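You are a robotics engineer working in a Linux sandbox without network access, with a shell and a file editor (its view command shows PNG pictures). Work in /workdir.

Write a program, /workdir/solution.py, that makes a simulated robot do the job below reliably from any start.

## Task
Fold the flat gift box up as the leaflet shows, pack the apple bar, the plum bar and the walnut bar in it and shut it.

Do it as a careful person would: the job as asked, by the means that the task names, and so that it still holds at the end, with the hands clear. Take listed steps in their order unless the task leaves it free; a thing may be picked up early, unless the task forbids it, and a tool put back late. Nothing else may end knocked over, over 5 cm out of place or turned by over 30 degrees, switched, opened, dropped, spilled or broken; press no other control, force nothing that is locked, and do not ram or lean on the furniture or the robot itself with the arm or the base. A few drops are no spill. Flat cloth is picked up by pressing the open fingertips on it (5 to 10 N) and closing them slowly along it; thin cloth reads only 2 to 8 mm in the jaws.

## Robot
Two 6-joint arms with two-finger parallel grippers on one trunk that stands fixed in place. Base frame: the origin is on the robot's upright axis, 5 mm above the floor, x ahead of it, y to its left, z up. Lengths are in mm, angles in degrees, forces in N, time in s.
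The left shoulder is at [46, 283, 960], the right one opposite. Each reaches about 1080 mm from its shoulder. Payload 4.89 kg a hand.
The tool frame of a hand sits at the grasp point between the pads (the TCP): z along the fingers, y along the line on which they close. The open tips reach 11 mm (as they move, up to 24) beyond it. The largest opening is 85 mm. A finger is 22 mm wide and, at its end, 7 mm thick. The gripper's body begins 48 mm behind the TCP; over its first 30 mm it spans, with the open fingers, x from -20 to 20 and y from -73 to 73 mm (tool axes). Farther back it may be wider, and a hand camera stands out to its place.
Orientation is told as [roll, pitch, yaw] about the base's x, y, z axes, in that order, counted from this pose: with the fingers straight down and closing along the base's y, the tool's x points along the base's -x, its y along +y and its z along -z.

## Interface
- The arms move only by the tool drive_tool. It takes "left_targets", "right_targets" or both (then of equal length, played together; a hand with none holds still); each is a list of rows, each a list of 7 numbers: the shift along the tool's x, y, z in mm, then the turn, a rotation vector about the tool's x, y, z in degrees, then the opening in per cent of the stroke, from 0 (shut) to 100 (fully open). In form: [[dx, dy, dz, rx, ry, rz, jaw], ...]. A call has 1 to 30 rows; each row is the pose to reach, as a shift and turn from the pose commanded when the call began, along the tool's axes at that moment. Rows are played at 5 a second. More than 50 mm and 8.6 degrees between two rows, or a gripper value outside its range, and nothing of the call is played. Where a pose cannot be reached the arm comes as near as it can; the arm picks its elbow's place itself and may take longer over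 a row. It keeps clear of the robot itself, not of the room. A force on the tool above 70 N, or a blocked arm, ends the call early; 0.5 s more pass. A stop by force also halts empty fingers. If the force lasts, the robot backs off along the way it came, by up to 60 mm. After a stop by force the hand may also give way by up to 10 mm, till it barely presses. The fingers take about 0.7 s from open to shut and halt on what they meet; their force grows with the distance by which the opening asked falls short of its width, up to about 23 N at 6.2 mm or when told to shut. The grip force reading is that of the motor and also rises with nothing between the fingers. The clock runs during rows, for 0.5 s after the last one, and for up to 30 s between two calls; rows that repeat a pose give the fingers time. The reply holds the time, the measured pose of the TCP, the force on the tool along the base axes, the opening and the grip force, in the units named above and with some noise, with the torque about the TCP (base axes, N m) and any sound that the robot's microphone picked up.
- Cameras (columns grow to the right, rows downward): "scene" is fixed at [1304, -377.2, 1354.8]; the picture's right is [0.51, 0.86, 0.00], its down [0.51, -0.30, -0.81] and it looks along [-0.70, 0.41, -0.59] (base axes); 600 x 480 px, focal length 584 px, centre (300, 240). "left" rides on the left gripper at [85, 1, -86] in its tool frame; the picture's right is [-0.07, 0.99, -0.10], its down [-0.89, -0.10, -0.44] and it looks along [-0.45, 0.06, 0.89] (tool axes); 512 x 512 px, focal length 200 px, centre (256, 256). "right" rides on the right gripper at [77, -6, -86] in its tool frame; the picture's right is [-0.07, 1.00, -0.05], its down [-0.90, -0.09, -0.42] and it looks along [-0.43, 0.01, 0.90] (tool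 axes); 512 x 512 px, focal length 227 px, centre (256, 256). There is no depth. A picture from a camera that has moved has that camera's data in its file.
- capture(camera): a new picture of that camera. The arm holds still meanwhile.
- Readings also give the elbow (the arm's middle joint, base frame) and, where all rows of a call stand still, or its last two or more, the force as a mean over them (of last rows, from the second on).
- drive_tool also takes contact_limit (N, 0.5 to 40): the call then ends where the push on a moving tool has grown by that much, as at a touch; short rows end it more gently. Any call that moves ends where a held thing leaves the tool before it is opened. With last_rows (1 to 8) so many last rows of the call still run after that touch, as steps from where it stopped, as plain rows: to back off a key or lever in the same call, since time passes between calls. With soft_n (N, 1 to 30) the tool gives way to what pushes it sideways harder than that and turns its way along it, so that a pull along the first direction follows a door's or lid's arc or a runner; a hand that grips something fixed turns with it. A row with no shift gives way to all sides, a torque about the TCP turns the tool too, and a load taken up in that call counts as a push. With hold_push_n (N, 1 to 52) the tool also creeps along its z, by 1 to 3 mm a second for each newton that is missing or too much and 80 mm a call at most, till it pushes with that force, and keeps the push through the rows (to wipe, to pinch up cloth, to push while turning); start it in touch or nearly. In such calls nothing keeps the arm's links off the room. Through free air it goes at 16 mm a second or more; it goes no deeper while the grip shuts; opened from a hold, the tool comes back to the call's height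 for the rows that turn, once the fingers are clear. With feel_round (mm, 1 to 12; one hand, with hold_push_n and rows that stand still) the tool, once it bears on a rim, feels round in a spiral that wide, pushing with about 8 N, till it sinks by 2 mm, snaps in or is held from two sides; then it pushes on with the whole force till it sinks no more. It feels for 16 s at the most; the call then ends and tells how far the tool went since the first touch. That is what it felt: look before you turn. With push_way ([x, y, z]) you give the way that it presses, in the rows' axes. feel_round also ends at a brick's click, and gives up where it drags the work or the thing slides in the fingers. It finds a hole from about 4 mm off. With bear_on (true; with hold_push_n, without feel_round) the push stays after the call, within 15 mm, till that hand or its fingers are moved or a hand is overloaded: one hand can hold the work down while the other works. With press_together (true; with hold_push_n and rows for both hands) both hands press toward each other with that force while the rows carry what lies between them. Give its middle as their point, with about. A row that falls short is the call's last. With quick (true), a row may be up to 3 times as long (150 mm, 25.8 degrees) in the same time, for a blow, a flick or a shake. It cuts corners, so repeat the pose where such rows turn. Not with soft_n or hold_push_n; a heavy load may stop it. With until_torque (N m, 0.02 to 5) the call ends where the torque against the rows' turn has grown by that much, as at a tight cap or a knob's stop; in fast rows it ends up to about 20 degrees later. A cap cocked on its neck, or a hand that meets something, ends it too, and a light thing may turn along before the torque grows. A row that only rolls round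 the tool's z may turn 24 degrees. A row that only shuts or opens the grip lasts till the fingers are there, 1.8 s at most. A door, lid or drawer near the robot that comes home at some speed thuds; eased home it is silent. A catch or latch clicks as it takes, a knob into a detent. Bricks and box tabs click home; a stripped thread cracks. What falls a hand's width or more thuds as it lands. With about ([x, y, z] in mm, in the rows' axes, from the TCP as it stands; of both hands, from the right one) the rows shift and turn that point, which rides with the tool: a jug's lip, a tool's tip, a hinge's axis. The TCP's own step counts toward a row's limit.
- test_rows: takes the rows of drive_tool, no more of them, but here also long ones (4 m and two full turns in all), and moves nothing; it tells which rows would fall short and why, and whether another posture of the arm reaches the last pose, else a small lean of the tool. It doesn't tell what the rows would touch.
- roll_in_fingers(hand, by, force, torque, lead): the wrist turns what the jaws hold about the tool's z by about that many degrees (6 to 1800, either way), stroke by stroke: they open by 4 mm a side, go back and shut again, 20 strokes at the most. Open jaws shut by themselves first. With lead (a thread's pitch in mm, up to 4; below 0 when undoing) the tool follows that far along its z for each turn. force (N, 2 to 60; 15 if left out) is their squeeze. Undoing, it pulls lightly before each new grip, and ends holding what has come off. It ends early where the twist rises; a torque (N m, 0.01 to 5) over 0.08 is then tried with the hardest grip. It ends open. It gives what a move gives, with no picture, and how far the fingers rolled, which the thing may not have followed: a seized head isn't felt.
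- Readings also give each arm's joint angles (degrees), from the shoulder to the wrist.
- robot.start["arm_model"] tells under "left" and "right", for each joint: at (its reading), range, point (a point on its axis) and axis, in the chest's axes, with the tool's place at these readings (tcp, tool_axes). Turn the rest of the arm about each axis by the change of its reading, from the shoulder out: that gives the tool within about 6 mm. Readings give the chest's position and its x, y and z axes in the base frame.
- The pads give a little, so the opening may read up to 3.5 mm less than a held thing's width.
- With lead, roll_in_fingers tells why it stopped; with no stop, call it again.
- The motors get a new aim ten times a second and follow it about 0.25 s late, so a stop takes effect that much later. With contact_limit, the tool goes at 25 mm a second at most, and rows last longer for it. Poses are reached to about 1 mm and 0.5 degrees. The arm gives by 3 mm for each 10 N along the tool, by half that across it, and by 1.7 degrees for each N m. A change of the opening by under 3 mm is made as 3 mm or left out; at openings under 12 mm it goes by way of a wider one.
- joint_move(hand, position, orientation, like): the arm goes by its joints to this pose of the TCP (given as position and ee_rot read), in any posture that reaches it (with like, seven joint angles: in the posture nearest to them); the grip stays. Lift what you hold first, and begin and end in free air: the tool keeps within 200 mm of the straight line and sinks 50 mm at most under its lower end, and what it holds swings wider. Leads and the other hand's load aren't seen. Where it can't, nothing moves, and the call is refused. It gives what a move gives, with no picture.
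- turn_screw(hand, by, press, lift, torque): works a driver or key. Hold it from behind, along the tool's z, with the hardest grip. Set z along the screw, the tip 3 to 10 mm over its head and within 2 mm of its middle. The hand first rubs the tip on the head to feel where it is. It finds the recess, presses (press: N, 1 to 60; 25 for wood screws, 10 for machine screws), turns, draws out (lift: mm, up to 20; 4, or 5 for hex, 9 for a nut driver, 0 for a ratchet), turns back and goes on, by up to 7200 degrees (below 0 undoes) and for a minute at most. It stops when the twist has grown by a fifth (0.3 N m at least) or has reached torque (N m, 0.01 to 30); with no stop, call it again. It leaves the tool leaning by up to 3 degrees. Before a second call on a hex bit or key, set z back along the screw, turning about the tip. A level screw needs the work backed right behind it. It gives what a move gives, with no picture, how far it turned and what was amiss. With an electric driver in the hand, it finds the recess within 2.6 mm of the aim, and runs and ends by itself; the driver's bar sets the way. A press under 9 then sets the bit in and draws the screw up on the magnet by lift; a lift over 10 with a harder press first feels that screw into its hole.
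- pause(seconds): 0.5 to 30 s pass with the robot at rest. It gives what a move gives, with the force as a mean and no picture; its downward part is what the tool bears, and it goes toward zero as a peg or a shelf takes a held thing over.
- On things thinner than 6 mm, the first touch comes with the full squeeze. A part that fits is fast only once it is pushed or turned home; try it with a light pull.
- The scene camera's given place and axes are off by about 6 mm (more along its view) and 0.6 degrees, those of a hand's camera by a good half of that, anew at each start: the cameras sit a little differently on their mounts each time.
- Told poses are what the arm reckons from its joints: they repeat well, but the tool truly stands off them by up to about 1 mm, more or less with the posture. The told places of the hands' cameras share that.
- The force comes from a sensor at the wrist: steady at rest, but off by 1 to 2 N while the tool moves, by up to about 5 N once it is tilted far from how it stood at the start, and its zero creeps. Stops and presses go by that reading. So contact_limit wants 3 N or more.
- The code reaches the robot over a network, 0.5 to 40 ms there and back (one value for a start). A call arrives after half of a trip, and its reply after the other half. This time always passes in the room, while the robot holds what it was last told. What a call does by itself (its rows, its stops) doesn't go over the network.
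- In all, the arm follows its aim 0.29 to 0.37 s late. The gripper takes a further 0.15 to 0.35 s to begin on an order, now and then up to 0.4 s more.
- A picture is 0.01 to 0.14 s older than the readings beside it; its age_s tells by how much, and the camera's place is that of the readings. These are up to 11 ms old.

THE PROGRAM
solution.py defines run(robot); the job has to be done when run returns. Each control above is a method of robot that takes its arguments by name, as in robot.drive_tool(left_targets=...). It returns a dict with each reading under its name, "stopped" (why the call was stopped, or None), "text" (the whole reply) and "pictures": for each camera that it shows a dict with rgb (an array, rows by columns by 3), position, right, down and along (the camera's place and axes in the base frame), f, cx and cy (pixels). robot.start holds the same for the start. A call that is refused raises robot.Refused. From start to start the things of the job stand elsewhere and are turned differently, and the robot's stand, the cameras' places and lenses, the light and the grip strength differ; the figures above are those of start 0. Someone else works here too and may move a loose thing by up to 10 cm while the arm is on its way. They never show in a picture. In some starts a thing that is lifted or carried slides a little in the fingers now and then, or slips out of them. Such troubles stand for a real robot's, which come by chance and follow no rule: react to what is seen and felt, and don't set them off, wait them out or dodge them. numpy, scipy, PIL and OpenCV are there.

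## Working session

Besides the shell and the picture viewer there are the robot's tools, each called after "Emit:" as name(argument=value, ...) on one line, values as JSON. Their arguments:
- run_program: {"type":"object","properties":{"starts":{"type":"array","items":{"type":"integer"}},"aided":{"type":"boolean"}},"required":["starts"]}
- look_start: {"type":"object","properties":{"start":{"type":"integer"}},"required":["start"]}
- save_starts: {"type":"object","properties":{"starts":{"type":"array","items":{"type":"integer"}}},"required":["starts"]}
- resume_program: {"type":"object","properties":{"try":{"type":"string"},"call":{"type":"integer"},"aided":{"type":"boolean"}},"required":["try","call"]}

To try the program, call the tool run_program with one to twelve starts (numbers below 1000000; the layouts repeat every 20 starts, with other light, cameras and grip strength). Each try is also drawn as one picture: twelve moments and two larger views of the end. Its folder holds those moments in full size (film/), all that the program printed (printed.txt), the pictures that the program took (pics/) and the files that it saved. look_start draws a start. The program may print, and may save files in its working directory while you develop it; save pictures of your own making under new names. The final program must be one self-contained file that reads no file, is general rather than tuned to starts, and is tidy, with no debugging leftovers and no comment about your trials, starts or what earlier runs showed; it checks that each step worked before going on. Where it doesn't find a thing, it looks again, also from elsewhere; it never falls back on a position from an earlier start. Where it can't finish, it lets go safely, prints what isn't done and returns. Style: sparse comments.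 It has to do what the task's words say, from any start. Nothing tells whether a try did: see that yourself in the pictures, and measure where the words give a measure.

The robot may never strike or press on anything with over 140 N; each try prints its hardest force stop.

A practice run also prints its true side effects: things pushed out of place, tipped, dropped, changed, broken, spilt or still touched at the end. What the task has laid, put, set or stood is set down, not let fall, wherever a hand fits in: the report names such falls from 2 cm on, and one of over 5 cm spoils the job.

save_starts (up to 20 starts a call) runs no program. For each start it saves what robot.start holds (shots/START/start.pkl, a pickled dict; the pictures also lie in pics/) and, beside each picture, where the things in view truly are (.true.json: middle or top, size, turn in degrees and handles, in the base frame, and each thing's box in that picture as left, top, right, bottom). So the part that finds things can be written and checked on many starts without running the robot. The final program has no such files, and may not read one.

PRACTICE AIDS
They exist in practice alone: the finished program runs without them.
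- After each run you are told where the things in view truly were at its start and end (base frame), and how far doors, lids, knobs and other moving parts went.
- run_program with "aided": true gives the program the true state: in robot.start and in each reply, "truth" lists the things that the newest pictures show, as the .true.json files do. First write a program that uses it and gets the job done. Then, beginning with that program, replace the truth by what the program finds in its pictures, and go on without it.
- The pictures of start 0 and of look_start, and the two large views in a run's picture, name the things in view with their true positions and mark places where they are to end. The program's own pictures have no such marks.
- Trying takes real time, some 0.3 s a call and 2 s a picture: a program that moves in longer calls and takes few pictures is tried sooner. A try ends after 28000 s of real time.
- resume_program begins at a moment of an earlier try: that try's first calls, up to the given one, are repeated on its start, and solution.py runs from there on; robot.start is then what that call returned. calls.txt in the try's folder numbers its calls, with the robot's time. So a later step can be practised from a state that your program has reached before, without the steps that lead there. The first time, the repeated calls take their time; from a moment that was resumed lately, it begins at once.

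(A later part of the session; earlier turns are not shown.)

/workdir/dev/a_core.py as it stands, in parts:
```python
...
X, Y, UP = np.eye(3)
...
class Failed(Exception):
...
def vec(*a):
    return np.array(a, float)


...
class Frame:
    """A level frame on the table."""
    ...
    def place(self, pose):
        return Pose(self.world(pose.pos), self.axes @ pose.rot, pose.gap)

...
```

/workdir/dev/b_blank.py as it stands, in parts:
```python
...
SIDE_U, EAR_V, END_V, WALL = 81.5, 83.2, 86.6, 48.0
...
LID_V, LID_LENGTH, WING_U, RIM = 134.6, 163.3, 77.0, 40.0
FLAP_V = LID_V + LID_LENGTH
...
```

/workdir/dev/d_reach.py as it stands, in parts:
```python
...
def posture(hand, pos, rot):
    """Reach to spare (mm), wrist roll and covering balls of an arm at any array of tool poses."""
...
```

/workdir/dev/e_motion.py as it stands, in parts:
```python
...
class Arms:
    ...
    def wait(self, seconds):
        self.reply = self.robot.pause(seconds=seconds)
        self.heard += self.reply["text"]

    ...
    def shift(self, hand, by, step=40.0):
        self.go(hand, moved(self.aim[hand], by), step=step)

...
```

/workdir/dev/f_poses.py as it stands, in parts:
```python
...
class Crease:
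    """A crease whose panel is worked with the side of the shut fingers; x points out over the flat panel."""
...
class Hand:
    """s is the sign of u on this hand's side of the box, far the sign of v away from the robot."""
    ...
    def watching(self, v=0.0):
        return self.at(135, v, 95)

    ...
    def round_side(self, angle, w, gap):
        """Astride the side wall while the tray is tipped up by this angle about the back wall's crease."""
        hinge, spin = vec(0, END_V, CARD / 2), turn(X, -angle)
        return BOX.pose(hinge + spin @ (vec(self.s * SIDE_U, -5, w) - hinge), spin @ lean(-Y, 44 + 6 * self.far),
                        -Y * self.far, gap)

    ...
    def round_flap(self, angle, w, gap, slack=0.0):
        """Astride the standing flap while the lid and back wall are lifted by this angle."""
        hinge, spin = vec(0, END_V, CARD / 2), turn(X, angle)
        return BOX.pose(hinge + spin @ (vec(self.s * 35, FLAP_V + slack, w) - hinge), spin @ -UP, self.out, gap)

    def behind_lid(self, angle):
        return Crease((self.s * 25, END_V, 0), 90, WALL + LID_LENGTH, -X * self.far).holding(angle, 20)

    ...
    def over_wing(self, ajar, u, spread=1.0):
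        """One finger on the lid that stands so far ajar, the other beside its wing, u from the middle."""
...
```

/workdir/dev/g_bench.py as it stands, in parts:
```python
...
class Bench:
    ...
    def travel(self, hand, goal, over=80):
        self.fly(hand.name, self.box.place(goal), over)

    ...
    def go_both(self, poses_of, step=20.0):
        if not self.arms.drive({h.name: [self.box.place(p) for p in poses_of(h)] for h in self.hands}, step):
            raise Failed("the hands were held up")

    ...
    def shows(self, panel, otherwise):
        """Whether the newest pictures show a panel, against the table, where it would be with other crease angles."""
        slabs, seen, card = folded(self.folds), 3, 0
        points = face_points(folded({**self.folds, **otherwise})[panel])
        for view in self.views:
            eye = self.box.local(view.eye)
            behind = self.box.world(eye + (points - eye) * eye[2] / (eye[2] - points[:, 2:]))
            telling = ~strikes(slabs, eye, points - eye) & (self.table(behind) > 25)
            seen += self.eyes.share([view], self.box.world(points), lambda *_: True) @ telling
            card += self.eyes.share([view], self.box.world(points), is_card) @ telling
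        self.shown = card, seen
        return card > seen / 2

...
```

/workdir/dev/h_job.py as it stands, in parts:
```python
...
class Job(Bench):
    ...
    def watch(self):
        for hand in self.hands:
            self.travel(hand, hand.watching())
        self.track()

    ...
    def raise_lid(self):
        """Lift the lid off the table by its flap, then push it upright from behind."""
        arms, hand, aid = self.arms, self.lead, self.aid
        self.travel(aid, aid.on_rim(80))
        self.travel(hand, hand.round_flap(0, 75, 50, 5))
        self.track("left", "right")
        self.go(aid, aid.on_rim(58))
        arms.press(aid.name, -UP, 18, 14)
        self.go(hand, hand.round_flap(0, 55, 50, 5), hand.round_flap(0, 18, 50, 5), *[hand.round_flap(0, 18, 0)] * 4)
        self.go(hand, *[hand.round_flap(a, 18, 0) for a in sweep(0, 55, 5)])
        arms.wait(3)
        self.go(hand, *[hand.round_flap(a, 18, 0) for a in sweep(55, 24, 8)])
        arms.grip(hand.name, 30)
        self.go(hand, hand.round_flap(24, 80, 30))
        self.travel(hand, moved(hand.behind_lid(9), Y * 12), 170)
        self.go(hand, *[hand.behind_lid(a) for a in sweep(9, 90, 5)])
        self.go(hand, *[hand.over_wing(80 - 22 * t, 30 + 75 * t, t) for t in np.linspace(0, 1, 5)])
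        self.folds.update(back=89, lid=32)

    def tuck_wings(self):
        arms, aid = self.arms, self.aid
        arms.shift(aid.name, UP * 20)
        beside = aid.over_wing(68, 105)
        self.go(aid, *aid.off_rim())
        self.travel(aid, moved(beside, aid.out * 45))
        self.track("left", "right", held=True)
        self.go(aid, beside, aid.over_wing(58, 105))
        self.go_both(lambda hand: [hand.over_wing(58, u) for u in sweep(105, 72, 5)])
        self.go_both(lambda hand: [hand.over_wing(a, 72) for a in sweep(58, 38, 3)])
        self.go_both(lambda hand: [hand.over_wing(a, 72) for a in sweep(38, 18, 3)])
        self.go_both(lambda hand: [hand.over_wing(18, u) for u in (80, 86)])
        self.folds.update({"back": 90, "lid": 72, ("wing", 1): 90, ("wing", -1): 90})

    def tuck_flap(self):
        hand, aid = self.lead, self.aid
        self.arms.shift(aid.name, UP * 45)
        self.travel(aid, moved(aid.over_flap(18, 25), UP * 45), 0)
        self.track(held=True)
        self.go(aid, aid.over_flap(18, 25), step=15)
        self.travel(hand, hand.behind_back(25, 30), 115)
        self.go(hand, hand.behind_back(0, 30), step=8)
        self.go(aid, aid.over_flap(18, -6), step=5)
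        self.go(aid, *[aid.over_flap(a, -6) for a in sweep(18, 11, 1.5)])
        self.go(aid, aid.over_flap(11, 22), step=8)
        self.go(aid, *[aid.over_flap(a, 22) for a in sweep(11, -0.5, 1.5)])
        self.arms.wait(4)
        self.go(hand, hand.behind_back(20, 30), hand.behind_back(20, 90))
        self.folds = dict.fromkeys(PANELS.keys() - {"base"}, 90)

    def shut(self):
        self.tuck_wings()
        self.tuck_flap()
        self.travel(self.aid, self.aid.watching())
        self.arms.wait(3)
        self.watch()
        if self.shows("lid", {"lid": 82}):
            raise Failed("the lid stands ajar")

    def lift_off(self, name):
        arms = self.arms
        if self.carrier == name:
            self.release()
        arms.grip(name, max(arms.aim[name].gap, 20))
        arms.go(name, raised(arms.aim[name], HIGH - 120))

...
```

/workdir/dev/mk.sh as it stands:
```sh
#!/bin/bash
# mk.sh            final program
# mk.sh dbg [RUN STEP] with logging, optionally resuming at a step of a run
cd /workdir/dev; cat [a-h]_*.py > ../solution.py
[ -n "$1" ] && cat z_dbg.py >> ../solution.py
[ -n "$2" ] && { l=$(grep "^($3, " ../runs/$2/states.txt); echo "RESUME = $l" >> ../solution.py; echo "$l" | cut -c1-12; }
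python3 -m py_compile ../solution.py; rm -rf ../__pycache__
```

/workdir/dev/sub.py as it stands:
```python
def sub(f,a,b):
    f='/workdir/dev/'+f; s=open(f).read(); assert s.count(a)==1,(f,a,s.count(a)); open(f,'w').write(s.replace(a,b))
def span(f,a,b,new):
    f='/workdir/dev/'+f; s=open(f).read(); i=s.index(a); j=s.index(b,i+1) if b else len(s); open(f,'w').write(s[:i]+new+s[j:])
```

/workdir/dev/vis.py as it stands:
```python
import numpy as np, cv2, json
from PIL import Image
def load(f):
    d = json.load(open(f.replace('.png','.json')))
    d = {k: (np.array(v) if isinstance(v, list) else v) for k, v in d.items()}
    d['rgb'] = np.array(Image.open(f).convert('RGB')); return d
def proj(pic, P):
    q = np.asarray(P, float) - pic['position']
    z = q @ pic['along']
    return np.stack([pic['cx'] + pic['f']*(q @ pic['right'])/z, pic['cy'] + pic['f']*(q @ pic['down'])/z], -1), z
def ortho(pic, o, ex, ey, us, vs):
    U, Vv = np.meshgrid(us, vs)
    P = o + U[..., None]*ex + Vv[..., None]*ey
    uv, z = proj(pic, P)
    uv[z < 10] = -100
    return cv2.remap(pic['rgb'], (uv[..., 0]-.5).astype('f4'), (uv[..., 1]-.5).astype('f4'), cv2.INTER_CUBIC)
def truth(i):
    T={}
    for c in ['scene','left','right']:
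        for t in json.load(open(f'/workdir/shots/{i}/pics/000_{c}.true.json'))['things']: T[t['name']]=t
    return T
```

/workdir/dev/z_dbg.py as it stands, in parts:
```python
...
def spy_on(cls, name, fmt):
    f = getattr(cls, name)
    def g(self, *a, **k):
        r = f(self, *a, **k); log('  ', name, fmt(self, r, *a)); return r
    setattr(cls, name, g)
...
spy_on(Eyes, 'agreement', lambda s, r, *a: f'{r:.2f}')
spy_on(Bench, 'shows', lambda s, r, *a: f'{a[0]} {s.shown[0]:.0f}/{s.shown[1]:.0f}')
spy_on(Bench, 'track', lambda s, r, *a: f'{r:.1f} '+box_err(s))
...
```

```bash
cd /workdir/dev && OMP_NUM_THREADS=1 python3 mock.py 2 22 18 15 26 38; /workdir/dev/st 045_start22 9 30 220
```

```text
2 raise_lid 385 A row 17 19 1.0 [('left', array([ 35., 303., 104.]))]
2 raise_lid 387 A row 0 1 1.0 [('right', array([-50., -96.,  78.]))]
2 raise_lid 395 A row 14 18 -16.0 [('left', array([ 25., 319., 155.]))]
2 raise_lid 396 A row 8 18 -12.0 [('left', array([ 25., 242., 160.]))]
18 survey 118 left row 0 19 ball 33 -13.0 [-415.  -74.  252.] [-122.  139.  244.]
22 raise_lid 385 A row 17 19 1.0 [('left', array([ 35., 303., 104.]))]
22 raise_lid 387 A row 0 1 1.0 [('right', array([-50., -96.,  78.]))]
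22 raise_lid 395 A row 14 18 -16.0 [('left', array([ 25., 319., 155.]))]
22 raise_lid 396 A row 8 18 -12.0 [('left', array([ 25., 242., 160.]))]
15 survey 118 left row 0 19 ball 34 -0.0 [-340.  283.  244.] [ 38. 133. 273.]
2 0s (-40 -20 0 r) 0s (0 0 0 r) 4s (-20 40 0 l) tray49 swept47 wing68 r0/0 r0/0 r0/0 raise_lid:A=-16 tuck_wings:lL=9
22 0s (-20 -20 0 r) 0s (0 0 0 r) 4s (-40 40 0 l) tray49 swept47 wing68 r0/0 r0/0 r0/0 raise_lid:A=-16 tuck_wings:lL=9
18 0s (0 -20 0 l) 0s (0 0 0 l) 5s (-40 20 0 r) tray65 swept65 wing43 r0/0 r0/0 r0/0 survey:lL=-13
15 0s (160 -40 0 l) 0s (0 0 0 l) 5s (0 0 0 l) tray145 swept-16 wing47 r0/0 r0/0 r0/0 survey:lL=0
26 0s (-20 20 0 r) 0s (0 0 0 r) 5s (-20 20 20 l) tray115 swept87 wing157 r12/0 r0/0 l0/0 
38 0s (0 -20 0 l) 0s (0 0 0 l) 5s (-40 20 0 r) tray65 swept65 wing43 r0/0 r0/0 r0/0 
STEP 9 326 raising the lid
327 raise_lid 554s r(-45,-83,79) F(-2,1,-1) |
328 raise_lid 558s l(35,303,74) F(0,-0,-0) g50 |
   agreement 0.87
   track 0.6 err(0'2,-0'2,0'5,-0'2)
331 raise_lid 560s r(-45,-83,58) F(-3,0,-1) |
332 raise_lid 561s r(-45,-83,53) F(-3,1,6) |
333 raise_lid 562s r(-45,-83,53) F(-3,3,15) |
334 raise_lid 564s l(35,297,17) F(-1,-2,-0) g3 | FLAP=89
335 raise_lid 567s l(35,195,183) F(1,3,-3) g3 | LID=6 BW=51
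336 raise_lid 570s l(35,195,183) F(1,3,-3) g3 r(-45,-83,53) F(-3,3,15) |
337 raise_lid 572s l(35,273,102) F(-0,-1,-2) g3 | B(0,-1,3,-0d,tilt1) a(4,-43,13,-179d,tilt1) p(-1,-9,14,-179d,tilt1) LID=1 BW=22
338 raise_lid 574s l(35,273,103) F(0,1,-2) g30 | FLAP=81 LID=-1 BW=8
339 raise_lid 575s l(35,248,159) F(0,1,-2) g30 |
340 raise_lid 579s l(25,319,13) F(-0,-0,-0) |
341 raise_lid 581s l(25,245,133) F(-0,0,-1) | LID=4 BW=43 left hand out of reach, approached as far as the arm can: row 9 (row 9: the arm would meet the other arm; short by 3.0 mm and 0.0 degrees)
342 raise_lid 582s l(25,245,133) F(-0,0,-1) | left hand out of reach, approached as far as the arm can: row 1 (row 1: the arm would meet the other arm; short by 21.0 mm and 0.0 degrees)
343 raise_lid 583s l(25,245,133) F(-0,0,-1) | left hand out of reach, approached as far as the arm can: row 1 (row 1: the arm would meet the other arm; short by 39.0 mm and 0.0 degrees)
FAILED the left hand was held up
END LS=90 LBE=91 LFE=89 RS=90 RFE=89 RBE=89 IW=89 WT=90 FW=89 BW=6 RW=83 FLAP=81 LW=80 LID=-1
```

```bash
cd /workdir/dev && python3 - <<'E'
from sub import *
sub('f_poses.py','Crease((self.s * 25, END_V, 0), 90, WALL + LID_LENGTH','Crease((self.s * 55, END_V, 0), 90, WALL + LID_LENGTH')
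sub('f_poses.py','vec(self.s * 35, FLAP_V + slack, w)','vec(self.s * 40, FLAP_V + slack, w)')
sub('h_job.py','hand.over_wing(80 - 22 * t, 30 + 75 * t, t)','hand.over_wing(80 - 22 * t, 55 + 50 * t, t)')
E
rm -rf __pycache__; OMP_NUM_THREADS=1 python3 mock.py 2 22 6 26 8 11
```

```text
11 survey 118 left row 0 18 ball 33 3.0 [-476.   49.  266.] [ -1. 129. 258.]
2 0s (-40 -20 0 r) 0s (0 0 0 r) 4s (-20 40 0 l) tray49 swept47 wing68 r0/0 r0/0 r0/0 tuck_wings:lL=9
22 0s (-20 -20 0 r) 0s (0 0 0 r) 4s (-40 40 0 l) tray49 swept47 wing68 r0/0 r0/0 r0/0 tuck_wings:lL=9
6 0s (-20 20 0 r) 0s (0 0 0 r) 5s (-60 40 0 l) tray98 swept88 wing75 r12/0 l0/0 r0/0 
26 0s (-20 20 0 r) 0s (0 0 0 r) 5s (-20 20 20 l) tray115 swept87 wing157 r12/0 r0/0 l0/0 
8 0s (200 0 0 l) 0s (0 0 0 l) 4s (-100 40 0 r) tray49 swept32 wing24 r0/0 r0/0 r0/0 bend_ears:lL=7 attempt:lL=18 tuck_wings:lL=8
11 0s (0 20 0 l) 0s (0 0 0 l) 5s (-80 60 -10 r) tray110 swept69 wing85 r0/0 r0/0 r-12/0 survey:lL=3 fold_back:rR=3 pry:rR=3 approach:lL=17 attempt:lL=14 fold_up:lL=16 tuck_wings:lL=15
```

```bash
cd /workdir/dev && python3 - <<'E'
from sub import *
sub('h_job.py','''        self.go_both(lambda hand: [hand.over_wing(18, u) for u in (80, 86)])
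        self.folds.update({"back": 90, "lid": 72, ("wing", 1): 90, ("wing", -1): 90})
''','''        self.go_both(lambda hand: [hand.over_wing(18, u) for u in (80, 86)])
''')
sub('h_job.py','''        hand, aid = self.lead, self.aid
        self.arms.shift(aid.name, UP * 45)
''','''        hand, aid = self.lead, self.aid
        self.folds.update({"back": 90, "lid": 72, "flap": 80, ("wing", 1): 90, ("wing", -1): 90})
        self.arms.shift(aid.name, UP * 45)
''')
span('h_job.py','    def shut(self):','    def lift_off','''    def shut(self):
        self.tuck_wings()
        for _ in range(3):
            self.tuck_flap()
            self.travel(self.aid, self.aid.watching())
            self.arms.wait(3)
            self.watch()
            if not self.shows("lid", {"lid": 82}):
                return
        raise Failed("the lid stands ajar")

''')
sub('g_bench.py','''        self.shown = card, seen
''','')
sub('z_dbg.py',"""spy_on(Bench, 'shows', lambda s, r, *a: f'{a[0]} {s.shown[0]:.0f}/{s.shown[1]:.0f}')""","""spy_on(Bench, 'shows', lambda s, r, *a: f'{a[0]} {r}')""")
E
rm -rf __pycache__; ./mk.sh dbg
```

```text
(no output)
```

Emit:
run_program(starts=[22,26,31,21,24,29,36,39], aided=true)

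```text
start 22: the program ran to its end; ended at 652 s after 375 calls; force stops 0; side effects: none; picture: runs/049_start22/film.png
truly, at the start (base frame, mm): flat gift box middle [625.0, -230.0, 751.0], turned 85.0 degrees; apple bar middle [457.0, -8.0, 759.0], turned 15.0 degrees; flat gift box inside top [623.0, -229.0, 753.0], turned 85.0 degrees; plum bar middle [604.0, -49.0, 759.0], turned -26.0 degrees; walnut bar middle [853.0, -88.0, 759.0], turned -36.0 degrees; leaflet middle [658.0, 130.0, 882.0], turned -14.0 degrees; flat gift box left side middle [616.0, -335.0, 751.0], turned to 0.0 degrees (shut 90.0, open 0.0); flat gift box left front ear middle [728.0, -344.0, 751.0], turned to -0.0 degrees (shut 90.0, open 0.0); flat gift box left back ear middle [506.0, -325.0, 751.0], turned to 0.0 degrees (shut 90.0, open 0.0); flat gift box front wall middle [735.0, -239.0, 751.0], turned to -0.0 degrees (shut 90.0, open 0.0); flat gift box right back ear middle [524.0, -115.0, 751.0], turned to 0.0 degrees (shut 90.0, open 0.0); flat gift box wall top middle [762.0, -241.0, 751.0], turned to -0.0 degrees (shut 90.0, open 0.0); flat gift box right side middle [634.0, -124.0, 751.0], turned to 0.0 degrees (shut 90.0, open 0.0); flat gift box back wall middle [514.0, -220.0, 751.0], turned to -0.0 degrees (shut 90.0, open 0.0); flat gift box inner wall middle [789.0, -243.0, 751.0], turned to 0.0 degrees (shut 90.0, open 0.0); flat gift box left lid wing middle [398.0, -306.0, 751.0], turned to 0.0 degrees (shut 90.0, open 0.0)
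truly, at the end (base frame, mm): flat gift box left lid wing middle [568.0, -287.0, 781.0], turned to 87.9 degrees (shut 90.0, open 0.0); flat gift box left side middle [569.0, -291.0, 775.0], turned to 90.2 degrees (shut 90.0, open 0.0); flat gift box lid middle [571.0, -210.0, 799.0], turned to 89.7 degrees (shut 90.0, open 0.0); flat gift box back wall middle [490.0, -203.0, 775.0], turned to 90.2 degrees (shut 90.0, open 0.0); leaflet middle [658.0, 130.0, 882.0], turned -14.0 degrees
truly, parts that move: flat gift box left side turns from 90 (shut) to 0 (open) degrees: 0 at the start, 0 to 153.8 on the way, 90.2 at the end; flat gift box left front ear turns from 90 (shut) to 0 (open) degrees: -0 at the start, -55.7 to 153.6 on the way, 89.6 at the end; flat gift box left back ear turns from 90 (shut) to 0 (open) degrees: 0 at the start, -55.6 to 162.8 on the way, 91.8 at the end; flat gift box front wall turns from 90 (shut) to 0 (open) degrees: -0 at the start, -0 to 90.6 on the way, 89.4 at the end; flat gift box right back ear turns from 90 (shut) to 0 (open) degrees: 0 at the start, -60.5 to 160.4 on the way, 90.1 at the end; flat gift box wall top turns from 90 (shut) to 0 (open) degrees: -0 at the start, -0.1 to 93.3 on the way, 89.9 at the end; flat gift box right side turns from 90 (shut) to 0 (open) degrees: 0 at the start, 0 to 155.2 on the way, 89.6 at the end; flat gift box back wall turns from 90 (shut) to 0 (open) degrees: -0 at the start, -0.8 to 90.6 on the way, 90.2 at the end

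start 26: the program ran to its end; ended at 631 s after 377 calls; force stops 0; side effects: none; picture: runs/049_start26/film.png
truly, at the start (base frame, mm): flat gift box middle [668.0, -133.0, 737.0], turned 68.0 degrees; apple bar middle [897.0, -22.0, 744.0], turned -99.0 degrees; flat gift box inside top [666.0, -133.0, 738.0], turned 68.0 degrees; plum bar middle [528.0, 188.0, 744.0], turned -37.0 degrees; walnut bar middle [678.0, 126.0, 744.0], turned -175.0 degrees; flat gift box left back ear middle [526.0, -189.0, 737.0], turned to 0.0 degrees (shut 90.0, open 0.0); flat gift box left side middle [628.0, -231.0, 737.0], turned to 0.0 degrees (shut 90.0, open 0.0); flat gift box left lid wing middle [429.0, -139.0, 737.0], turned to 0.0 degrees (shut 90.0, open 0.0); flat gift box back wall middle [565.0, -92.0, 737.0], turned to -0.0 degrees (shut 90.0, open 0.0); flat gift box left front ear middle [732.0, -274.0, 737.0], turned to -0.0 degrees (shut 90.0, open 0.0); leaflet middle [793.0, 275.0, 868.0], turned -32.0 degrees; flat gift box lid middle [468.0, -52.0, 737.0], turned to 0.0 degrees (shut 90.0, open 0.0); flat gift box front wall middle [770.0, -175.0, 737.0], turned to -0.0 degrees (shut 90.0, open 0.0); flat gift box wall top middle [796.0, -186.0, 737.0], turned to -0.0 degrees (shut 90.0, open 0.0); flat gift box right back ear middle [606.0, 6.0, 737.0], turned to 0.0 degrees (shut 90.0, open 0.0); flat gift box right side middle [708.0, -36.0, 737.0], turned to 0.0 degrees (shut 90.0, open 0.0)
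truly, at the end (base frame, mm): 
truly, parts that move: flat gift box left back ear turns from 90 (shut) to 0 (open) degrees: 0 at the start, -62.9 to 162.6 on the way, 92.9 at the end; flat gift box left side turns from 90 (shut) to 0 (open) degrees: 0 at the start, 0 to 156 on the way, 91.4 at the end; flat gift box left lid wing turns from 90 (shut) to 0 (open) degrees: 0 at the start, 0 to 140.3 on the way, 88.1 at the end; flat gift box back wall turns from 90 (shut) to 0 (open) degrees: -0 at the start, -1 to 90.5 on the way, 90.5 at the end; flat gift box left front ear turns from 90 (shut) to 0 (open) degrees: -0 at the start, -62.9 to 154.4 on the way, 89.6 at the end; flat gift box lid turns from 90 (shut) to 0 (open) degrees: 0 at the start, -1.3 to 90.2 on the way, 90.2 at the end; flat gift box front wall turns from 90 (shut) to 0 (open) degrees: -0 at the start, -0 to 90.6 on the way, 89.4 at the end; flat gift box wall top turns from 90 (shut) to 0 (open) degrees: -0 at the start, -0.1 to 95 on the way, 90.5 at the end

start 31: the program ran to its end; ended at 371 s after 233 calls; force stops 0; side effects: none; picture: runs/049_start31/film.png
truly, at the start (base frame, mm): flat gift box middle [548.0, -312.0, 738.0], turned -100.0 degrees; apple bar middle [699.0, -55.0, 745.0], turned -141.0 degrees; flat gift box inside top [549.0, -313.0, 740.0], turned -100.0 degrees; plum bar middle [512.0, -19.0, 745.0], turned 166.0 degrees; walnut bar middle [909.0, -127.0, 745.0], turned 55.0 degrees; leaflet middle [672.0, 117.0, 869.0], turned -8.0 degrees; flat gift box right back ear middle [639.0, -435.0, 738.0], turned to 0.0 degrees (shut 90.0, open 0.0); flat gift box right lid wing middle [748.0, -444.0, 738.0], turned to 0.0 degrees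 (shut 90.0, open 0.0); flat gift box back wall middle [657.0, -331.0, 738.0], turned to -0.0 degrees (shut 90.0, open 0.0); flat gift box lid middle [761.0, -349.0, 738.0], turned to 0.0 degrees (shut 90.0, open 0.0); flat gift box right side middle [530.0, -417.0, 738.0], turned to 0.0 degrees (shut 90.0, open 0.0); flat gift box lid flap middle [860.0, -366.0, 738.0], turned to 0.0 degrees (shut 90.0, open 0.0); flat gift box left back ear middle [674.0, -227.0, 738.0], turned to 0.0 degrees (shut 90.0, open 0.0); flat gift box left lid wing middle [780.0, -255.0, 738.0], turned to 0.0 degrees (shut 90.0, open 0.0); flat gift box left side middle [566.0, -208.0, 738.0], turned to 0.0 degrees (shut 90.0, open 0.0); flat gift box left front ear middle [455.0, -189.0, 738.0], turned to -0.0 degrees (shut 90.0, open 0.0)
truly, at the end (base frame, mm): flat gift box middle [495.0, -237.0, 738.0], turned -101.0 degrees; apple bar middle [699.0, -55.0, 745.0], turned -141.0 degrees; flat gift box inside top [496.0, -238.0, 740.0], turned -101.0 degrees; plum bar middle [512.0, -19.0, 745.0], turned 166.0 degrees; walnut bar middle [909.0, -127.0, 745.0], turned 55.0 degrees; flat gift box right side middle [479.0, -317.0, 762.0], turned to 90.4 degrees (shut 90.0, open 0.0); flat gift box right back ear middle [564.0, -306.0, 762.0], turned to 94.5 degrees (shut 90.0, open 0.0); flat gift box wall top middle [413.0, -222.0, 787.0], turned to 85.6 degrees (shut 90.0, open 0.0); flat gift box inner wall middle [416.0, -222.0, 763.0], turned to 93.5 degrees (shut 90.0, open 0.0); flat gift box front wall middle [409.0, -221.0, 762.0], turned to 89.4 degrees (shut 90.0, open 0.0)
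truly, parts that move: flat gift box right back ear turns from 90 (shut) to 0 (open) degrees: 0 at the start, -65.9 to 163.4 on the way, 94.5 at the end; flat gift box right lid wing turns from 90 (shut) to 0 (open) degrees: 0 at the start, 0 to 0 on the way, 0 at the end; flat gift box back wall turns from 90 (shut) to 0 (open) degrees: -0 at the start, -0.1 to -0 on the way, -0 at the end; flat gift box lid turns from 90 (shut) to 0 (open) degrees: 0 at the start, 0 to 0.1 on the way, 0 at the end; flat gift box right side turns from 90 (shut) to 0 (open) degrees: 0 at the start, 0 to 156.9 on the way, 90.4 at the end; flat gift box lid flap turns from 90 (shut) to 0 (open) degrees: 0 at the start, 0 to 0 on the way, 0 at the end; flat gift box left back ear turns from 90 (shut) to 0 (open) degrees: 0 at the start, -37.4 to 161.1 on the way, 91.8 at the end; flat gift box left lid wing turns from 90 (shut) to 0 (open) degrees: 0 at the start, 0 to 0.1 on the way, 0.1 at the end
FAILED the right hand was held up

start 21: the program ran to its end; ended at 636 s after 355 calls; force stops 0; side effects: none; picture: runs/049_start21/film.png
truly, at the start (base frame, mm): flat gift box middle [708.0, -16.0, 749.0], turned -73.0 degrees; apple bar middle [531.0, 221.0, 757.0], turned 157.0 degrees; flat gift box inside top [710.0, -16.0, 751.0], turned -73.0 degrees; plum bar middle [721.0, 227.0, 757.0], turned -8.0 degrees; walnut bar middle [433.0, 154.0, 757.0], turned -158.0 degrees; leaflet middle [575.0, 405.0, 881.0], turned 8.0 degrees; flat gift box right front ear middle [632.0, -150.0, 749.0], turned to -0.0 degrees (shut 90.0, open 0.0); flat gift box inner wall middle [550.0, -65.0, 749.0], turned to 0.0 degrees (shut 90.0, open 0.0); flat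 gift box wall top middle [576.0, -57.0, 749.0], turned to -0.0 degrees (shut 90.0, open 0.0); flat gift box front wall middle [602.0, -49.0, 749.0], turned to -0.0 degrees (shut 90.0, open 0.0); flat gift box right side middle [739.0, -117.0, 749.0], turned to 0.0 degrees (shut 90.0, open 0.0); flat gift box left front ear middle [570.0, 52.0, 749.0], turned to -0.0 degrees (shut 90.0, open 0.0); flat gift box left side middle [677.0, 85.0, 749.0], turned to 0.0 degrees (shut 90.0, open 0.0); flat gift box right back ear middle [845.0, -84.0, 749.0], turned to 0.0 degrees (shut 90.0, open 0.0); flat gift box back wall middle [814.0, 17.0, 749.0], turned to -0.0 degrees (shut 90.0, open 0.0)
truly, at the end (base frame, mm): leaflet middle [575.0, 405.0, 881.0], turned 8.0 degrees
truly, parts that move: flat gift box right front ear turns from 90 (shut) to 0 (open) degrees: -0 at the start, -55.7 to 154.3 on the way, 89.6 at the end; flat gift box inner wall turns from 90 (shut) to 0 (open) degrees: 0 at the start, 0 to 128 on the way, 91.1 at the end; flat gift box wall top turns from 90 (shut) to 0 (open) degrees: -0 at the start, -0.3 to 91.4 on the way, 88.1 at the end; flat gift box front wall turns from 90 (shut) to 0 (open) degrees: -0 at the start, -0 to 90.6 on the way, 89.4 at the end; flat gift box right side turns from 90 (shut) to 0 (open) degrees: 0 at the start, 0 to 153.8 on the way, 90.5 at the end; flat gift box left front ear turns from 90 (shut) to 0 (open) degrees: -0 at the start, -56.8 to 153.4 on the way, 89.6 at the end; flat gift box left side turns from 90 (shut) to 0 (open) degrees: 0 at the start, 0 to 154.1 on the way, 90.1 at the end; flat gift box right back ear turns from 90 (shut) to 0 (open) degrees: 0 at the start, -55.7 to 161.5 on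 the way, 91 at the end

start 24: the program ran to its end; ended at 638 s after 374 calls; force stops 0; side effects: none; picture: runs/049_start24/film.png
truly, at the start (base frame, mm): flat gift box middle [680.0, -235.0, 746.0], turned -89.0 degrees; apple bar middle [536.0, -10.0, 754.0], turned 57.0 degrees; flat gift box inside top [682.0, -234.0, 748.0], turned -89.0 degrees; plum bar middle [915.0, -20.0, 754.0], turned 91.0 degrees; walnut bar middle [814.0, -30.0, 754.0], turned 76.0 degrees; flat gift box right front ear middle [570.0, -343.0, 746.0], turned to -0.0 degrees (shut 90.0, open 0.0); leaflet middle [654.0, 181.0, 878.0], turned -14.0 degrees; flat gift box wall top middle [542.0, -238.0, 746.0], turned to -0.0 degrees (shut 90.0, open 0.0); flat gift box front wall middle [569.0, -237.0, 746.0], turned to -0.0 degrees (shut 90.0, open 0.0); flat gift box inner wall middle [515.0, -238.0, 746.0], turned to 0.0 degrees (shut 90.0, open 0.0); flat gift box right side middle [682.0, -340.0, 746.0], turned to 0.0 degrees (shut 90.0, open 0.0); flat gift box left front ear middle [565.0, -132.0, 746.0], turned to -0.0 degrees (shut 90.0, open 0.0); flat gift box right back ear middle [792.0, -338.0, 746.0], turned to 0.0 degrees (shut 90.0, open 0.0); flat gift box left side middle [678.0, -129.0, 746.0], turned to 0.0 degrees (shut 90.0, open 0.0); flat gift box back wall middle [791.0, -232.0, 746.0], turned to -0.0 degrees (shut 90.0, open 0.0); flat gift box left back ear middle [788.0, -127.0, 746.0], turned to 0.0 degrees (shut 90.0, open 0.0)
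truly, at the end (base frame, mm): flat gift box right lid wing middle [493.0, -273.0, 775.0], turned to 87.9 degrees (shut 90.0, open 0.0); flat gift box right side middle [490.0, -277.0, 771.0], turned to 90.2 degrees (shut 90.0, open 0.0); leaflet middle [654.0, 181.0, 878.0], turned -14.0 degrees; flat gift box lid middle [512.0, -198.0, 794.0], turned to 90.3 degrees (shut 90.0, open 0.0); flat gift box wall top middle [425.0, -180.0, 795.0], turned to 90.1 degrees (shut 90.0, open 0.0); flat gift box lid flap middle [432.0, -181.0, 773.0], turned to 89.9 degrees (shut 90.0, open 0.0); flat gift box inner wall middle [429.0, -180.0, 771.0], turned to 89.0 degrees (shut 90.0, open 0.0); flat gift box front wall middle [422.0, -179.0, 771.0], turned to 89.4 degrees (shut 90.0, open 0.0); flat gift box back wall middle [592.0, -215.0, 771.0], turned to 90.2 degrees (shut 90.0, open 0.0)
truly, parts that move: flat gift box right front ear turns from 90 (shut) to 0 (open) degrees: -0 at the start, -57.3 to 154 on the way, 89.6 at the end; flat gift box wall top turns from 90 (shut) to 0 (open) degrees: -0 at the start, -0.2 to 93.4 on the way, 90.1 at the end; flat gift box front wall turns from 90 (shut) to 0 (open) degrees: -0 at the start, -0 to 90.6 on the way, 89.4 at the end; flat gift box inner wall turns from 90 (shut) to 0 (open) degrees: 0 at the start, 0 to 127.5 on the way, 89 at the end; flat gift box right side turns from 90 (shut) to 0 (open) degrees: 0 at the start, 0 to 154.3 on the way, 90.2 at the end; flat gift box left front ear turns from 90 (shut) to 0 (open) degrees: -0 at the start, -57.2 to 153.8 on the way, 89.6 at the end; flat gift box right back ear turns from 90 (shut) to 0 (open) degrees: 0 at the start, -57.3 to 161.5 on the way, 91 at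 the end; flat gift box left side turns from 90 (shut) to 0 (open) degrees: 0 at the start, 0 to 154.2 on the way, 90.6 at the end

start 29: the program ran to its end; ended at 622 s after 367 calls; force stops 0; side effects: none; picture: runs/049_start29/film.png
truly, at the start (base frame, mm): flat gift box middle [658.0, -171.0, 743.0], turned -89.0 degrees; apple bar middle [549.0, 22.0, 750.0], turned -61.0 degrees; flat gift box inside top [660.0, -171.0, 745.0], turned -89.0 degrees; plum bar middle [652.0, 35.0, 750.0], turned 92.0 degrees; walnut bar middle [883.0, 18.0, 750.0], turned -104.0 degrees; leaflet middle [701.0, 211.0, 874.0], turned -2.0 degrees; flat gift box right side middle [661.0, -277.0, 743.0], turned to 0.0 degrees (shut 90.0, open 0.0); flat gift box right back ear middle [771.0, -274.0, 743.0], turned to 0.0 degrees (shut 90.0, open 0.0); flat gift box right front ear middle [548.0, -279.0, 743.0], turned to -0.0 degrees (shut 90.0, open 0.0); flat gift box right lid wing middle [880.0, -261.0, 743.0], turned to 0.0 degrees (shut 90.0, open 0.0); flat gift box back wall middle [769.0, -168.0, 743.0], turned to -0.0 degrees (shut 90.0, open 0.0); flat gift box front wall middle [547.0, -174.0, 743.0], turned to -0.0 degrees (shut 90.0, open 0.0); flat gift box left side middle [655.0, -66.0, 743.0], turned to 0.0 degrees (shut 90.0, open 0.0); flat gift box wall top middle [520.0, -175.0, 743.0], turned to -0.0 degrees (shut 90.0, open 0.0); flat gift box left back ear middle [766.0, -63.0, 743.0], turned to 0.0 degrees (shut 90.0, open 0.0); flat gift box left front ear middle [543.0, -68.0, 743.0], turned to -0.0 degrees (shut 90.0, open 0.0)
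truly, at the end (base frame, mm): flat gift box right lid wing middle [504.0, -266.0, 772.0], turned to 87.8 degrees (shut 90.0, open 0.0); flat gift box right side middle [502.0, -270.0, 767.0], turned to 89.5 degrees (shut 90.0, open 0.0); flat gift box wall top middle [432.0, -176.0, 792.0], turned to 82.7 degrees (shut 90.0, open 0.0); flat gift box lid middle [520.0, -190.0, 790.0], turned to 90.6 degrees (shut 90.0, open 0.0); leaflet middle [701.0, 211.0, 874.0], turned -2.0 degrees; flat gift box lid flap middle [440.0, -177.0, 770.0], turned to 89.7 degrees (shut 90.0, open 0.0); flat gift box inner wall middle [436.0, -176.0, 768.0], turned to 96.4 degrees (shut 90.0, open 0.0); flat gift box front wall middle [429.0, -175.0, 767.0], turned to 89.4 degrees (shut 90.0, open 0.0)
truly, parts that move: flat gift box right side turns from 90 (shut) to 0 (open) degrees: 0 at the start, 0 to 153.6 on the way, 89.5 at the end; flat gift box right back ear turns from 90 (shut) to 0 (open) degrees: 0 at the start, -55 to 162.8 on the way, 91.5 at the end; flat gift box right front ear turns from 90 (shut) to 0 (open) degrees: -0 at the start, -55.1 to 154 on the way, 89.6 at the end; flat gift box right lid wing turns from 90 (shut) to 0 (open) degrees: 0 at the start, 0 to 139.4 on the way, 87.8 at the end; flat gift box back wall turns from 90 (shut) to 0 (open) degrees: -0 at the start, -0.1 to 90.6 on the way, 90 at the end; flat gift box front wall turns from 90 (shut) to 0 (open) degrees: -0 at the start, -0 to 90.6 on the way, 89.4 at the end; flat gift box left side turns from 90 (shut) to 0 (open) degrees: 0 at the start, 0 to 154.2 on the way, 90.1 at the end; flat gift box wall top turns from 90 (shut) to 0 (open) degrees: -0 at the start, -0 to 86.2 on the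 way, 82.7 at the end

start 36: the program ran to its end; ended at 628 s after 350 calls; force stops 0; side effects: none; picture: runs/049_start36/film.png
truly, at the start (base frame, mm): flat gift box middle [671.0, -94.0, 740.0], turned -89.0 degrees; apple bar middle [466.0, 148.0, 746.0], turned -8.0 degrees; flat gift box inside top [673.0, -94.0, 741.0], turned -89.0 degrees; plum bar middle [623.0, 125.0, 746.0], turned 125.0 degrees; walnut bar middle [768.0, 143.0, 746.0], turned -78.0 degrees; leaflet middle [638.0, 310.0, 871.0], turned 5.0 degrees; flat gift box right side middle [673.0, -199.0, 740.0], turned to 0.0 degrees (shut 90.0, open 0.0); flat gift box right back ear middle [783.0, -198.0, 740.0], turned to 0.0 degrees (shut 90.0, open 0.0); flat gift box right front ear middle [560.0, -201.0, 740.0], turned to -0.0 degrees (shut 90.0, open 0.0); flat gift box left front ear middle [557.0, 10.0, 740.0], turned to -0.0 degrees (shut 90.0, open 0.0); flat gift box back wall middle [782.0, -92.0, 740.0], turned to -0.0 degrees (shut 90.0, open 0.0); flat gift box front wall middle [560.0, -95.0, 740.0], turned to -0.0 degrees (shut 90.0, open 0.0); flat gift box wall top middle [533.0, -96.0, 740.0], turned to -0.0 degrees (shut 90.0, open 0.0); flat gift box right lid wing middle [892.0, -186.0, 740.0], turned to 0.0 degrees (shut 90.0, open 0.0); flat gift box inner wall middle [506.0, -96.0, 740.0], turned to 0.0 degrees (shut 90.0, open 0.0); flat gift box left side middle [670.0, 12.0, 740.0], turned to 0.0 degrees (shut 90.0, open 0.0)
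truly, at the end (base frame, mm): leaflet middle [638.0, 310.0, 871.0], turned 5.0 degrees
truly, parts that move: flat gift box right side turns from 90 (shut) to 0 (open) degrees: 0 at the start, 0 to 153.8 on the way, 89.8 at the end; flat gift box right back ear turns from 90 (shut) to 0 (open) degrees: 0 at the start, -55.5 to 161.3 on the way, 90.1 at the end; flat gift box right front ear turns from 90 (shut) to 0 (open) degrees: -0 at the start, -55.5 to 153.7 on the way, 89.6 at the end; flat gift box left front ear turns from 90 (shut) to 0 (open) degrees: -0 at the start, -57.1 to 154.5 on the way, 89.6 at the end; flat gift box back wall turns from 90 (shut) to 0 (open) degrees: -0 at the start, -0.6 to 90.5 on the way, 90.3 at the end; flat gift box front wall turns from 90 (shut) to 0 (open) degrees: -0 at the start, -0 to 90.6 on the way, 89.4 at the end; flat gift box wall top turns from 90 (shut) to 0 (open) degrees: -0 at the start, -0 to 91.1 on the way, 87.6 at the end; flat gift box right lid wing turns from 90 (shut) to 0 (open) degrees: 0 at the start, 0 to 143.9 on the way, 87.8 at the end

start 39: the program ran to its end; ended at 624 s after 348 calls; force stops 0; side effects: none; picture: runs/049_start39/film.png
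truly, at the start (base frame, mm): flat gift box middle [658.0, 47.0, 747.0], turned -93.0 degrees; apple bar middle [444.0, 226.0, 755.0], turned -5.0 degrees; flat gift box inside top [659.0, 46.0, 749.0], turned -93.0 degrees; plum bar middle [606.0, 258.0, 755.0], turned 56.0 degrees; walnut bar middle [835.0, 303.0, 755.0], turned -179.0 degrees; leaflet middle [605.0, 422.0, 879.0], turned 12.0 degrees; flat gift box right front ear middle [540.0, -53.0, 747.0], turned to -0.0 degrees (shut 90.0, open 0.0); flat gift box right side middle [653.0, -59.0, 747.0], turned to 0.0 degrees (shut 90.0, open 0.0); flat gift box front wall middle [547.0, 52.0, 747.0], turned to -0.0 degrees (shut 90.0, open 0.0); flat gift box wall top middle [520.0, 53.0, 747.0], turned to -0.0 degrees (shut 90.0, open 0.0); flat gift box inner wall middle [493.0, 55.0, 747.0], turned to 0.0 degrees (shut 90.0, open 0.0); flat gift box right back ear middle [763.0, -64.0, 747.0], turned to 0.0 degrees (shut 90.0, open 0.0); flat gift box back wall middle [768.0, 41.0, 747.0], turned to -0.0 degrees (shut 90.0, open 0.0); flat gift box left front ear middle [551.0, 157.0, 747.0], turned to -0.0 degrees (shut 90.0, open 0.0); flat gift box left side middle [663.0, 152.0, 747.0], turned to 0.0 degrees (shut 90.0, open 0.0)
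truly, at the end (base frame, mm): leaflet middle [605.0, 422.0, 879.0], turned 12.0 degrees
truly, parts that move: flat gift box right front ear turns from 90 (shut) to 0 (open) degrees: -0 at the start, -54.1 to 152.6 on the way, 89.6 at the end; flat gift box right side turns from 90 (shut) to 0 (open) degrees: 0 at the start, 0 to 153.3 on the way, 90.1 at the end; flat gift box front wall turns from 90 (shut) to 0 (open) degrees: -0 at the start, -0 to 90.6 on the way, 89.4 at the end; flat gift box wall top turns from 90 (shut) to 0 (open) degrees: -0 at the start, -0 to 87 on the way, 83.5 at the end; flat gift box inner wall turns from 90 (shut) to 0 (open) degrees: 0 at the start, 0 to 127.2 on the way, 95.6 at the end; flat gift box right back ear turns from 90 (shut) to 0 (open) degrees: 0 at the start, -54 to 161.9 on the way, 91.5 at the end; flat gift box back wall turns from 90 (shut) to 0 (open) degrees: -0 at the start, -0.2 to 90.6 on the way, 90.4 at the end; flat gift box left front ear turns from 90 (shut) to 0 (open) degrees: -0 at the start, -58.7 to 152.6 on the way, 89.6 at the end
```

```bash
cd /workdir && dev/sm; grep -c 'LEAF\|leant\|passed its limit' runs/049*/log.txt; grep -c 'ease_tabs' runs/049*/log.txt; grep 'shows.*True' runs/049*/log.txt
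```

```text
16:10:29
049_start21 STEP 10 31 DONE END LS=90 LBE=91 LFE=90 RS=90 RBE=91 RFE=90 IW=91 WT=88 FW=89 LID=90 BW=90 LW=88 FLAP=90 RW=88  short:0
049_start22 STEP 10 33 DONE END LS=90 LBE=92 LFE=89 RS=90 RBE=89 RFE=89 IW=89 WT=90 FW=90 LID=90 BW=91 RW=88 FLAP=90 LW=88  short:0
049_start24 STEP 10 33 DONE END LS=90 LBE=92 LFE=90 RS=90 RBE=91 RFE=90 IW=89 WT=90 FW=89 BW=90 RW=88 FLAP=90 LID=90 LW=89  short:0
049_start26 STEP 10 33 DONE END LS=92 LBE=93 LFE=90 RS=90 RBE=89 RFE=90 IW=88 WT=91 FW=90 BW=90 LID=90 RW=88 FLAP=90 LW=88  short:0
049_start29 STEP 10 32 DONE END LS=90 LFE=89 LBE=92 RS=90 RFE=89 RBE=92 IW=96 WT=83 FW=89 BW=90 RW=88 FLAP=90 LID=90 LW=88  short:0
049_start31 STEP 4 199 FAILED the right hand was held up END LS=88 LBE=92 LFE=89 RS=90 RFE=90 RBE=95 IW=93 WT=86 FW=89  short:2
049_start36 STEP 10 31 DONE END LS=90 LBE=92 LFE=90 RS=90 RBE=90 RFE=90 IW=91 WT=88 FW=89 BW=90 RW=88 FLAP=90 LID=90 LW=89  short:0
049_start39 STEP 10 30 DONE END RS=90 RFE=89 RBE=92 LS=90 LFE=90 LBE=93 IW=95 WT=84 FW=90 BW=91 LW=88 FLAP=91 LID=90 RW=88  short:0
runs/049_start21/log.txt:0
runs/049_start22/log.txt:0
runs/049_start24/log.txt:0
runs/049_start26/log.txt:0
runs/049_start29/log.txt:0
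runs/049_start31/log.txt:0
runs/049_start36/log.txt:0
runs/049_start39/log.txt:0
runs/049_start21/log.txt:0
runs/049_start22/log.txt:0
runs/049_start24/log.txt:0
runs/049_start26/log.txt:0
runs/049_start29/log.txt:0
runs/049_start31/log.txt:0
runs/049_start36/log.txt:0
runs/049_start39/log.txt:0
```

```bash
cd /workdir && dev/st 049_start31 4 50 260; dev/st 049_start29 3 70 200 | grep lock_tabs;  dev/st 049_start39 3 70 200 | grep lock_tabs
```

```text
STEP 4 199 folding the back wall
   spot_bar apple 109x44 (7,10,0)
   spot_bar plum 105x43 (-2,-5,4)
   spot_bar walnut 101x34 (3,-0,1)
   best_place (-60,60,0) 0 right
205 drag 327s l(-23,-83,80) F(0,0,-0) g34 |
   agreement 0.87
   track 1.9 err(1'6,2'3,0'9,0'2)
208 drag 328s l(-23,-82,25) F(0,-0,0) g34 |
209 drag 330s l(-22,-82,24) F(0,-0,0) g10 | B(2,0,2,0d) IW=93
210 drag 332s l(-69,-152,25) F(0,0,0) g10 | B(-45,-69,2,0d)
211 drag 334s l(-23,-83,25) F(0,0,0) g30 | B(1,0,2,0d) WT=86
212 drag 335s l(-23,-83,85) F(-0,-0,0) g30 |
213 hold 338s r(135,200,94) F(0,-0,0) |
214 hold 341s l(-15,200,79) F(-0,-0,0) g45 |
   agreement 0.94
   track 3.2 err(-1'1,1'7,0'9,-0'2)
217 hold 342s l(-14,199,10) F(-0,-0,0) g45 | B(-1,2,2,-0d)
218 hold 344s l(-14,200,7) F(-1,-4,19) g46 |
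219 hold 345s l(-14,201,7) F(-1,-5,31) g48 |
   agreement 0.84
   track 0.5 err(-1'4,1'6,0'9,-0'3)
222 fold_back 351s r(81,-6,80) F(-1,1,4) g31 |
223 fold_back 352s r(81,-5,61) F(-1,1,4) g31 | right hand out of reach, approached as far as the arm can: row 2 (row 2: the arm would meet the robot's body; short by 21.0 mm and 0.0 degrees)
224 fold_back 354s r(81,-5,60) F(-1,1,4) g31 | right hand out of reach, approached as far as the arm can: row 1 (row 1: the arm would meet the robot's body; short by 33.0 mm and 0.0 degrees)
FAILED the right hand was held up
END LS=88 LBE=92 LFE=89 RS=90 RFE=90 RBE=95 IW=93 WT=86 FW=89
170 lock_tabs 271s r(48,-83,65) F(0,-0,0) | WT=55 IW=122
171 lock_tabs 272s r(48,-83,62) F(-0,0,0) | WT=56
172 lock_tabs 272s r(48,-84,59) F(0,-0,1) | WT=57 IW=121
173 lock_tabs 273s r(48,-83,58) F(-0,-0,5) | WT=58
174 lock_tabs 274s r(48,-83,57) F(-0,-1,7) | WT=60 IW=120
175 lock_tabs 275s r(48,-83,56) F(-1,-3,17) | WT=68 IW=112
176 lock_tabs 276s r(48,-82,55) F(-0,-5,29) | WT=80 IW=100 heard: click, click
177 lock_tabs 277s r(48,-82,55) F(-0,-5,29) |
178 lock_tabs 279s l(-23,-82,21) F(-0,-0,0) g30 |
179 lock_tabs 280s r(48,-82,55) F(0,-6,41) | WT=85 IW=95
180 lock_tabs 283s l(-24,-82,21) F(-0,-0,0) g30 r(48,-82,55) F(-2,-4,42) | WT=86
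181 lock_tabs 284s r(47,-84,88) F(0,-0,0) | WT=85 FW=89
182 lock_tabs 285s l(-23,-83,79) F(-0,-0,-0) g30 |
151 lock_tabs 263s l(-48,-84,64) F(-0,0,0) | WT=56 IW=121
152 lock_tabs 264s l(-48,-84,61) F(-0,0,0) | WT=57
153 lock_tabs 265s l(-47,-83,59) F(0,1,2) | IW=120
154 lock_tabs 266s l(-48,-83,58) F(0,0,6) | WT=59
155 lock_tabs 266s l(-48,-83,57) F(0,-0,7) | WT=60 IW=119
156 lock_tabs 267s l(-48,-82,56) F(0,-1,16) | WT=66 IW=114
157 lock_tabs 268s l(-48,-82,56) F(1,-0,19) | WT=70 IW=110
158 lock_tabs 269s l(-48,-82,55) F(1,-2,28) | WT=80 IW=101 heard: click, click
159 lock_tabs 270s l(-48,-82,55) F(-0,-2,29) |
160 lock_tabs 272s r(23,-82,21) F(-0,0,0) g30 |
161 lock_tabs 274s l(-48,-82,55) F(-1,-5,42) | WT=86 IW=94
162 lock_tabs 276s l(-48,-82,55) F(-1,-5,42) r(24,-82,21) F(-0,0,0) g30 | WT=87 IW=93
163 lock_tabs 277s l(-47,-83,87) F(-0,0,0) | WT=86
164 lock_tabs 279s r(23,-83,80) F(-0,0,0) g30 |
```

```bash
cd /workdir/dev && cat off.py | head -30; cat > /tmp/b.py <<'E'
import sys; sys.path.insert(0,'/workdir/dev')
from off import *
np.set_printoptions(suppress=True,precision=0)
B=Frame((495,-237,736.5),-101); h=Hand('right',B)
for a,w in ((0,80),(0,61),(0,40),(0,28),(25,28),(90,28)):
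    p=B.place(h.round_side(a,w,30)); P=posture('right',p.pos,p.rot)
    print(a,w,'spare %.0f roll %.0f'%(P.spare,P.roll),'elbow',P.balls[12],'wrist',P.balls[22],'knee',P.balls[27],'centre',P.balls[30],'tcp',p.pos)
    g=np.linalg.norm(P.balls[:9,None]-P.balls[None,23:],axis=-1)-P.radii[:9,None]-P.radii[None,23:]; i,k=np.unravel_index(g.argmin(),g.shape); print('   self',g.min().round(),i,k+23)
E
python3 /tmp/b.py; grep -h "robot's body" ../runs/*/log.txt | cut -c1-220 | tail
```

```text
"""offline helpers: load state and pictures of a run"""
import sys, json, glob, os
from PIL import Image, ImageDraw
for f in ('a_core','b_blank','c_vision','d_reach','e_motion','f_poses','g_bench','h_job'): exec(compile(open(f'/workdir/dev/{f}.py').read(),f,'exec'))
np.set_printoptions(suppress=True, precision=2)
def state(run,k):
    l=[x for x in open(f'/workdir/runs/{run}/states.txt') if x.startswith(f'({k},')][0]
    d=eval(l)[2]; E=Eyes(None); A=lambda d:{k:np.array(v) for k,v in d.items()}
    E.errors,E.card,E.table=A(d['errors']),A(d['card']),A(d['table'])
    return d,E,Frame(*d['box'])
def view(E,f):
    p=json.load(open(f.replace('.png','.json'))); p['rgb']=np.array(Image.open(f).convert('RGB'))
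    v=E.view(f.split('_')[-1][:-4],p); v.rgb=p['rgb']; return v
def pics(run,*ns): return [glob.glob(f'/workdir/runs/{run}/pics/{n:03d}_*.png')[0] for n in ns]
def draw(views,box,slabs,out='/tmp/m.png'):
    M=Image.new('RGB',(560*len(views),512))
    for k,v in enumerate(views):
        im=Image.fromarray(v.rgb); d=ImageDraw.Draw(im)
        for x,y in v.project(box.world(rim_points(slabs,6))): d.point((x,y),fill=(255,255,255))
        m=outline_marks(v,box,slabs,4); ms=np.nan_to_num(misses(v,box,m),nan=99)
        for (x,y),e in zip(v.project(box.world(m[0])),ms): d.ellipse((x-2,y-2,x+2,y+2),fill=(0,255,0) if abs(e)<2 else (255,0,0))
        M.paste(im,(560*k,0))
    if os.path.exists(out): os.remove(out)
    M.save(out)
0 80 spare 7 roll 9 elbow [ 333. -409. 1285.] wrist [ 215. -407.  912.] knee [ 209. -280.  912.] centre [ 275. -277.  987.] tcp [ 457. -313.  832.]
   self 4.0 3 32
0 61 spare 7 roll 9 elbow [ 367. -408. 1254.] wrist [ 215. -407.  893.] knee [ 209. -280.  893.] centre [ 275. -277.  968.] tcp [ 457. -313.  813.]
   self -0.0 3 32
0 40 spare 7 roll 9 elbow [ 397. -406. 1219.] wrist [ 215. -407.  872.] knee [ 209. -280.  872.] centre [ 275. -277.  947.] tcp [ 457. -313.  792.]
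   self -2.0 3 32
0 28 spare 7 roll 9 elbow [ 411. -406. 1199.] wrist [ 215. -407.  860.] knee [ 209. -280.  860.] centre [ 275. -277.  935.] tcp [ 457. -313.  780.]
   self -2.0 3 32
25 28 spare 89 roll 8 elbow [ 165. -424. 1372.] wrist [ 288. -422. 1000.] knee [ 293. -295. 1000.] centre [ 384. -298. 1042.] tcp [ 484. -318.  822.]
   self 84.0 2 27
90 28 spare 192 roll 3 elbow [ 326. -453. 1289.] wrist [ 666. -488. 1097.] knee [ 682. -362. 1097.] centre [ 758. -371. 1033.] tcp [ 605. -341.  848.]
   self 265.0 8 27
129 fold_front 217s r(23.6,-145.6,104.5) F(0.5,-2.2,1.2) g70 | B(1,-0,2,0d) right hand out of reach, approached as far as the arm can: row 6 (row 6: the arm would meet the robot's body; short by 2.0 mm and 6.0 degrees)
130 fold_front 218s r(23.7,-145.6,104.3) F(0.8,-1.9,0.7) g70 | right hand out of reach, approached as far as the arm can: row 1 (row 1: the arm would meet the robot's body; short by 32.0 mm and 6.0 degrees)
223 fold_back 352s r(81.0,-5.8,61.3) F(-1.0,1.5,4.0) g31 | right hand out of reach, approached as far as the arm can: row 2 (row 2: the arm would meet the robot's body; short by 21.0 mm and 0.0 degrees)
224 fold_back 354s r(81.3,-5.5,60.9) F(-1.3,1.4,4.2) g31 | right hand out of reach, approached as far as the arm can: row 1 (row 1: the arm would meet the robot's body; short by 33.0 mm and 0.0 degrees)
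```

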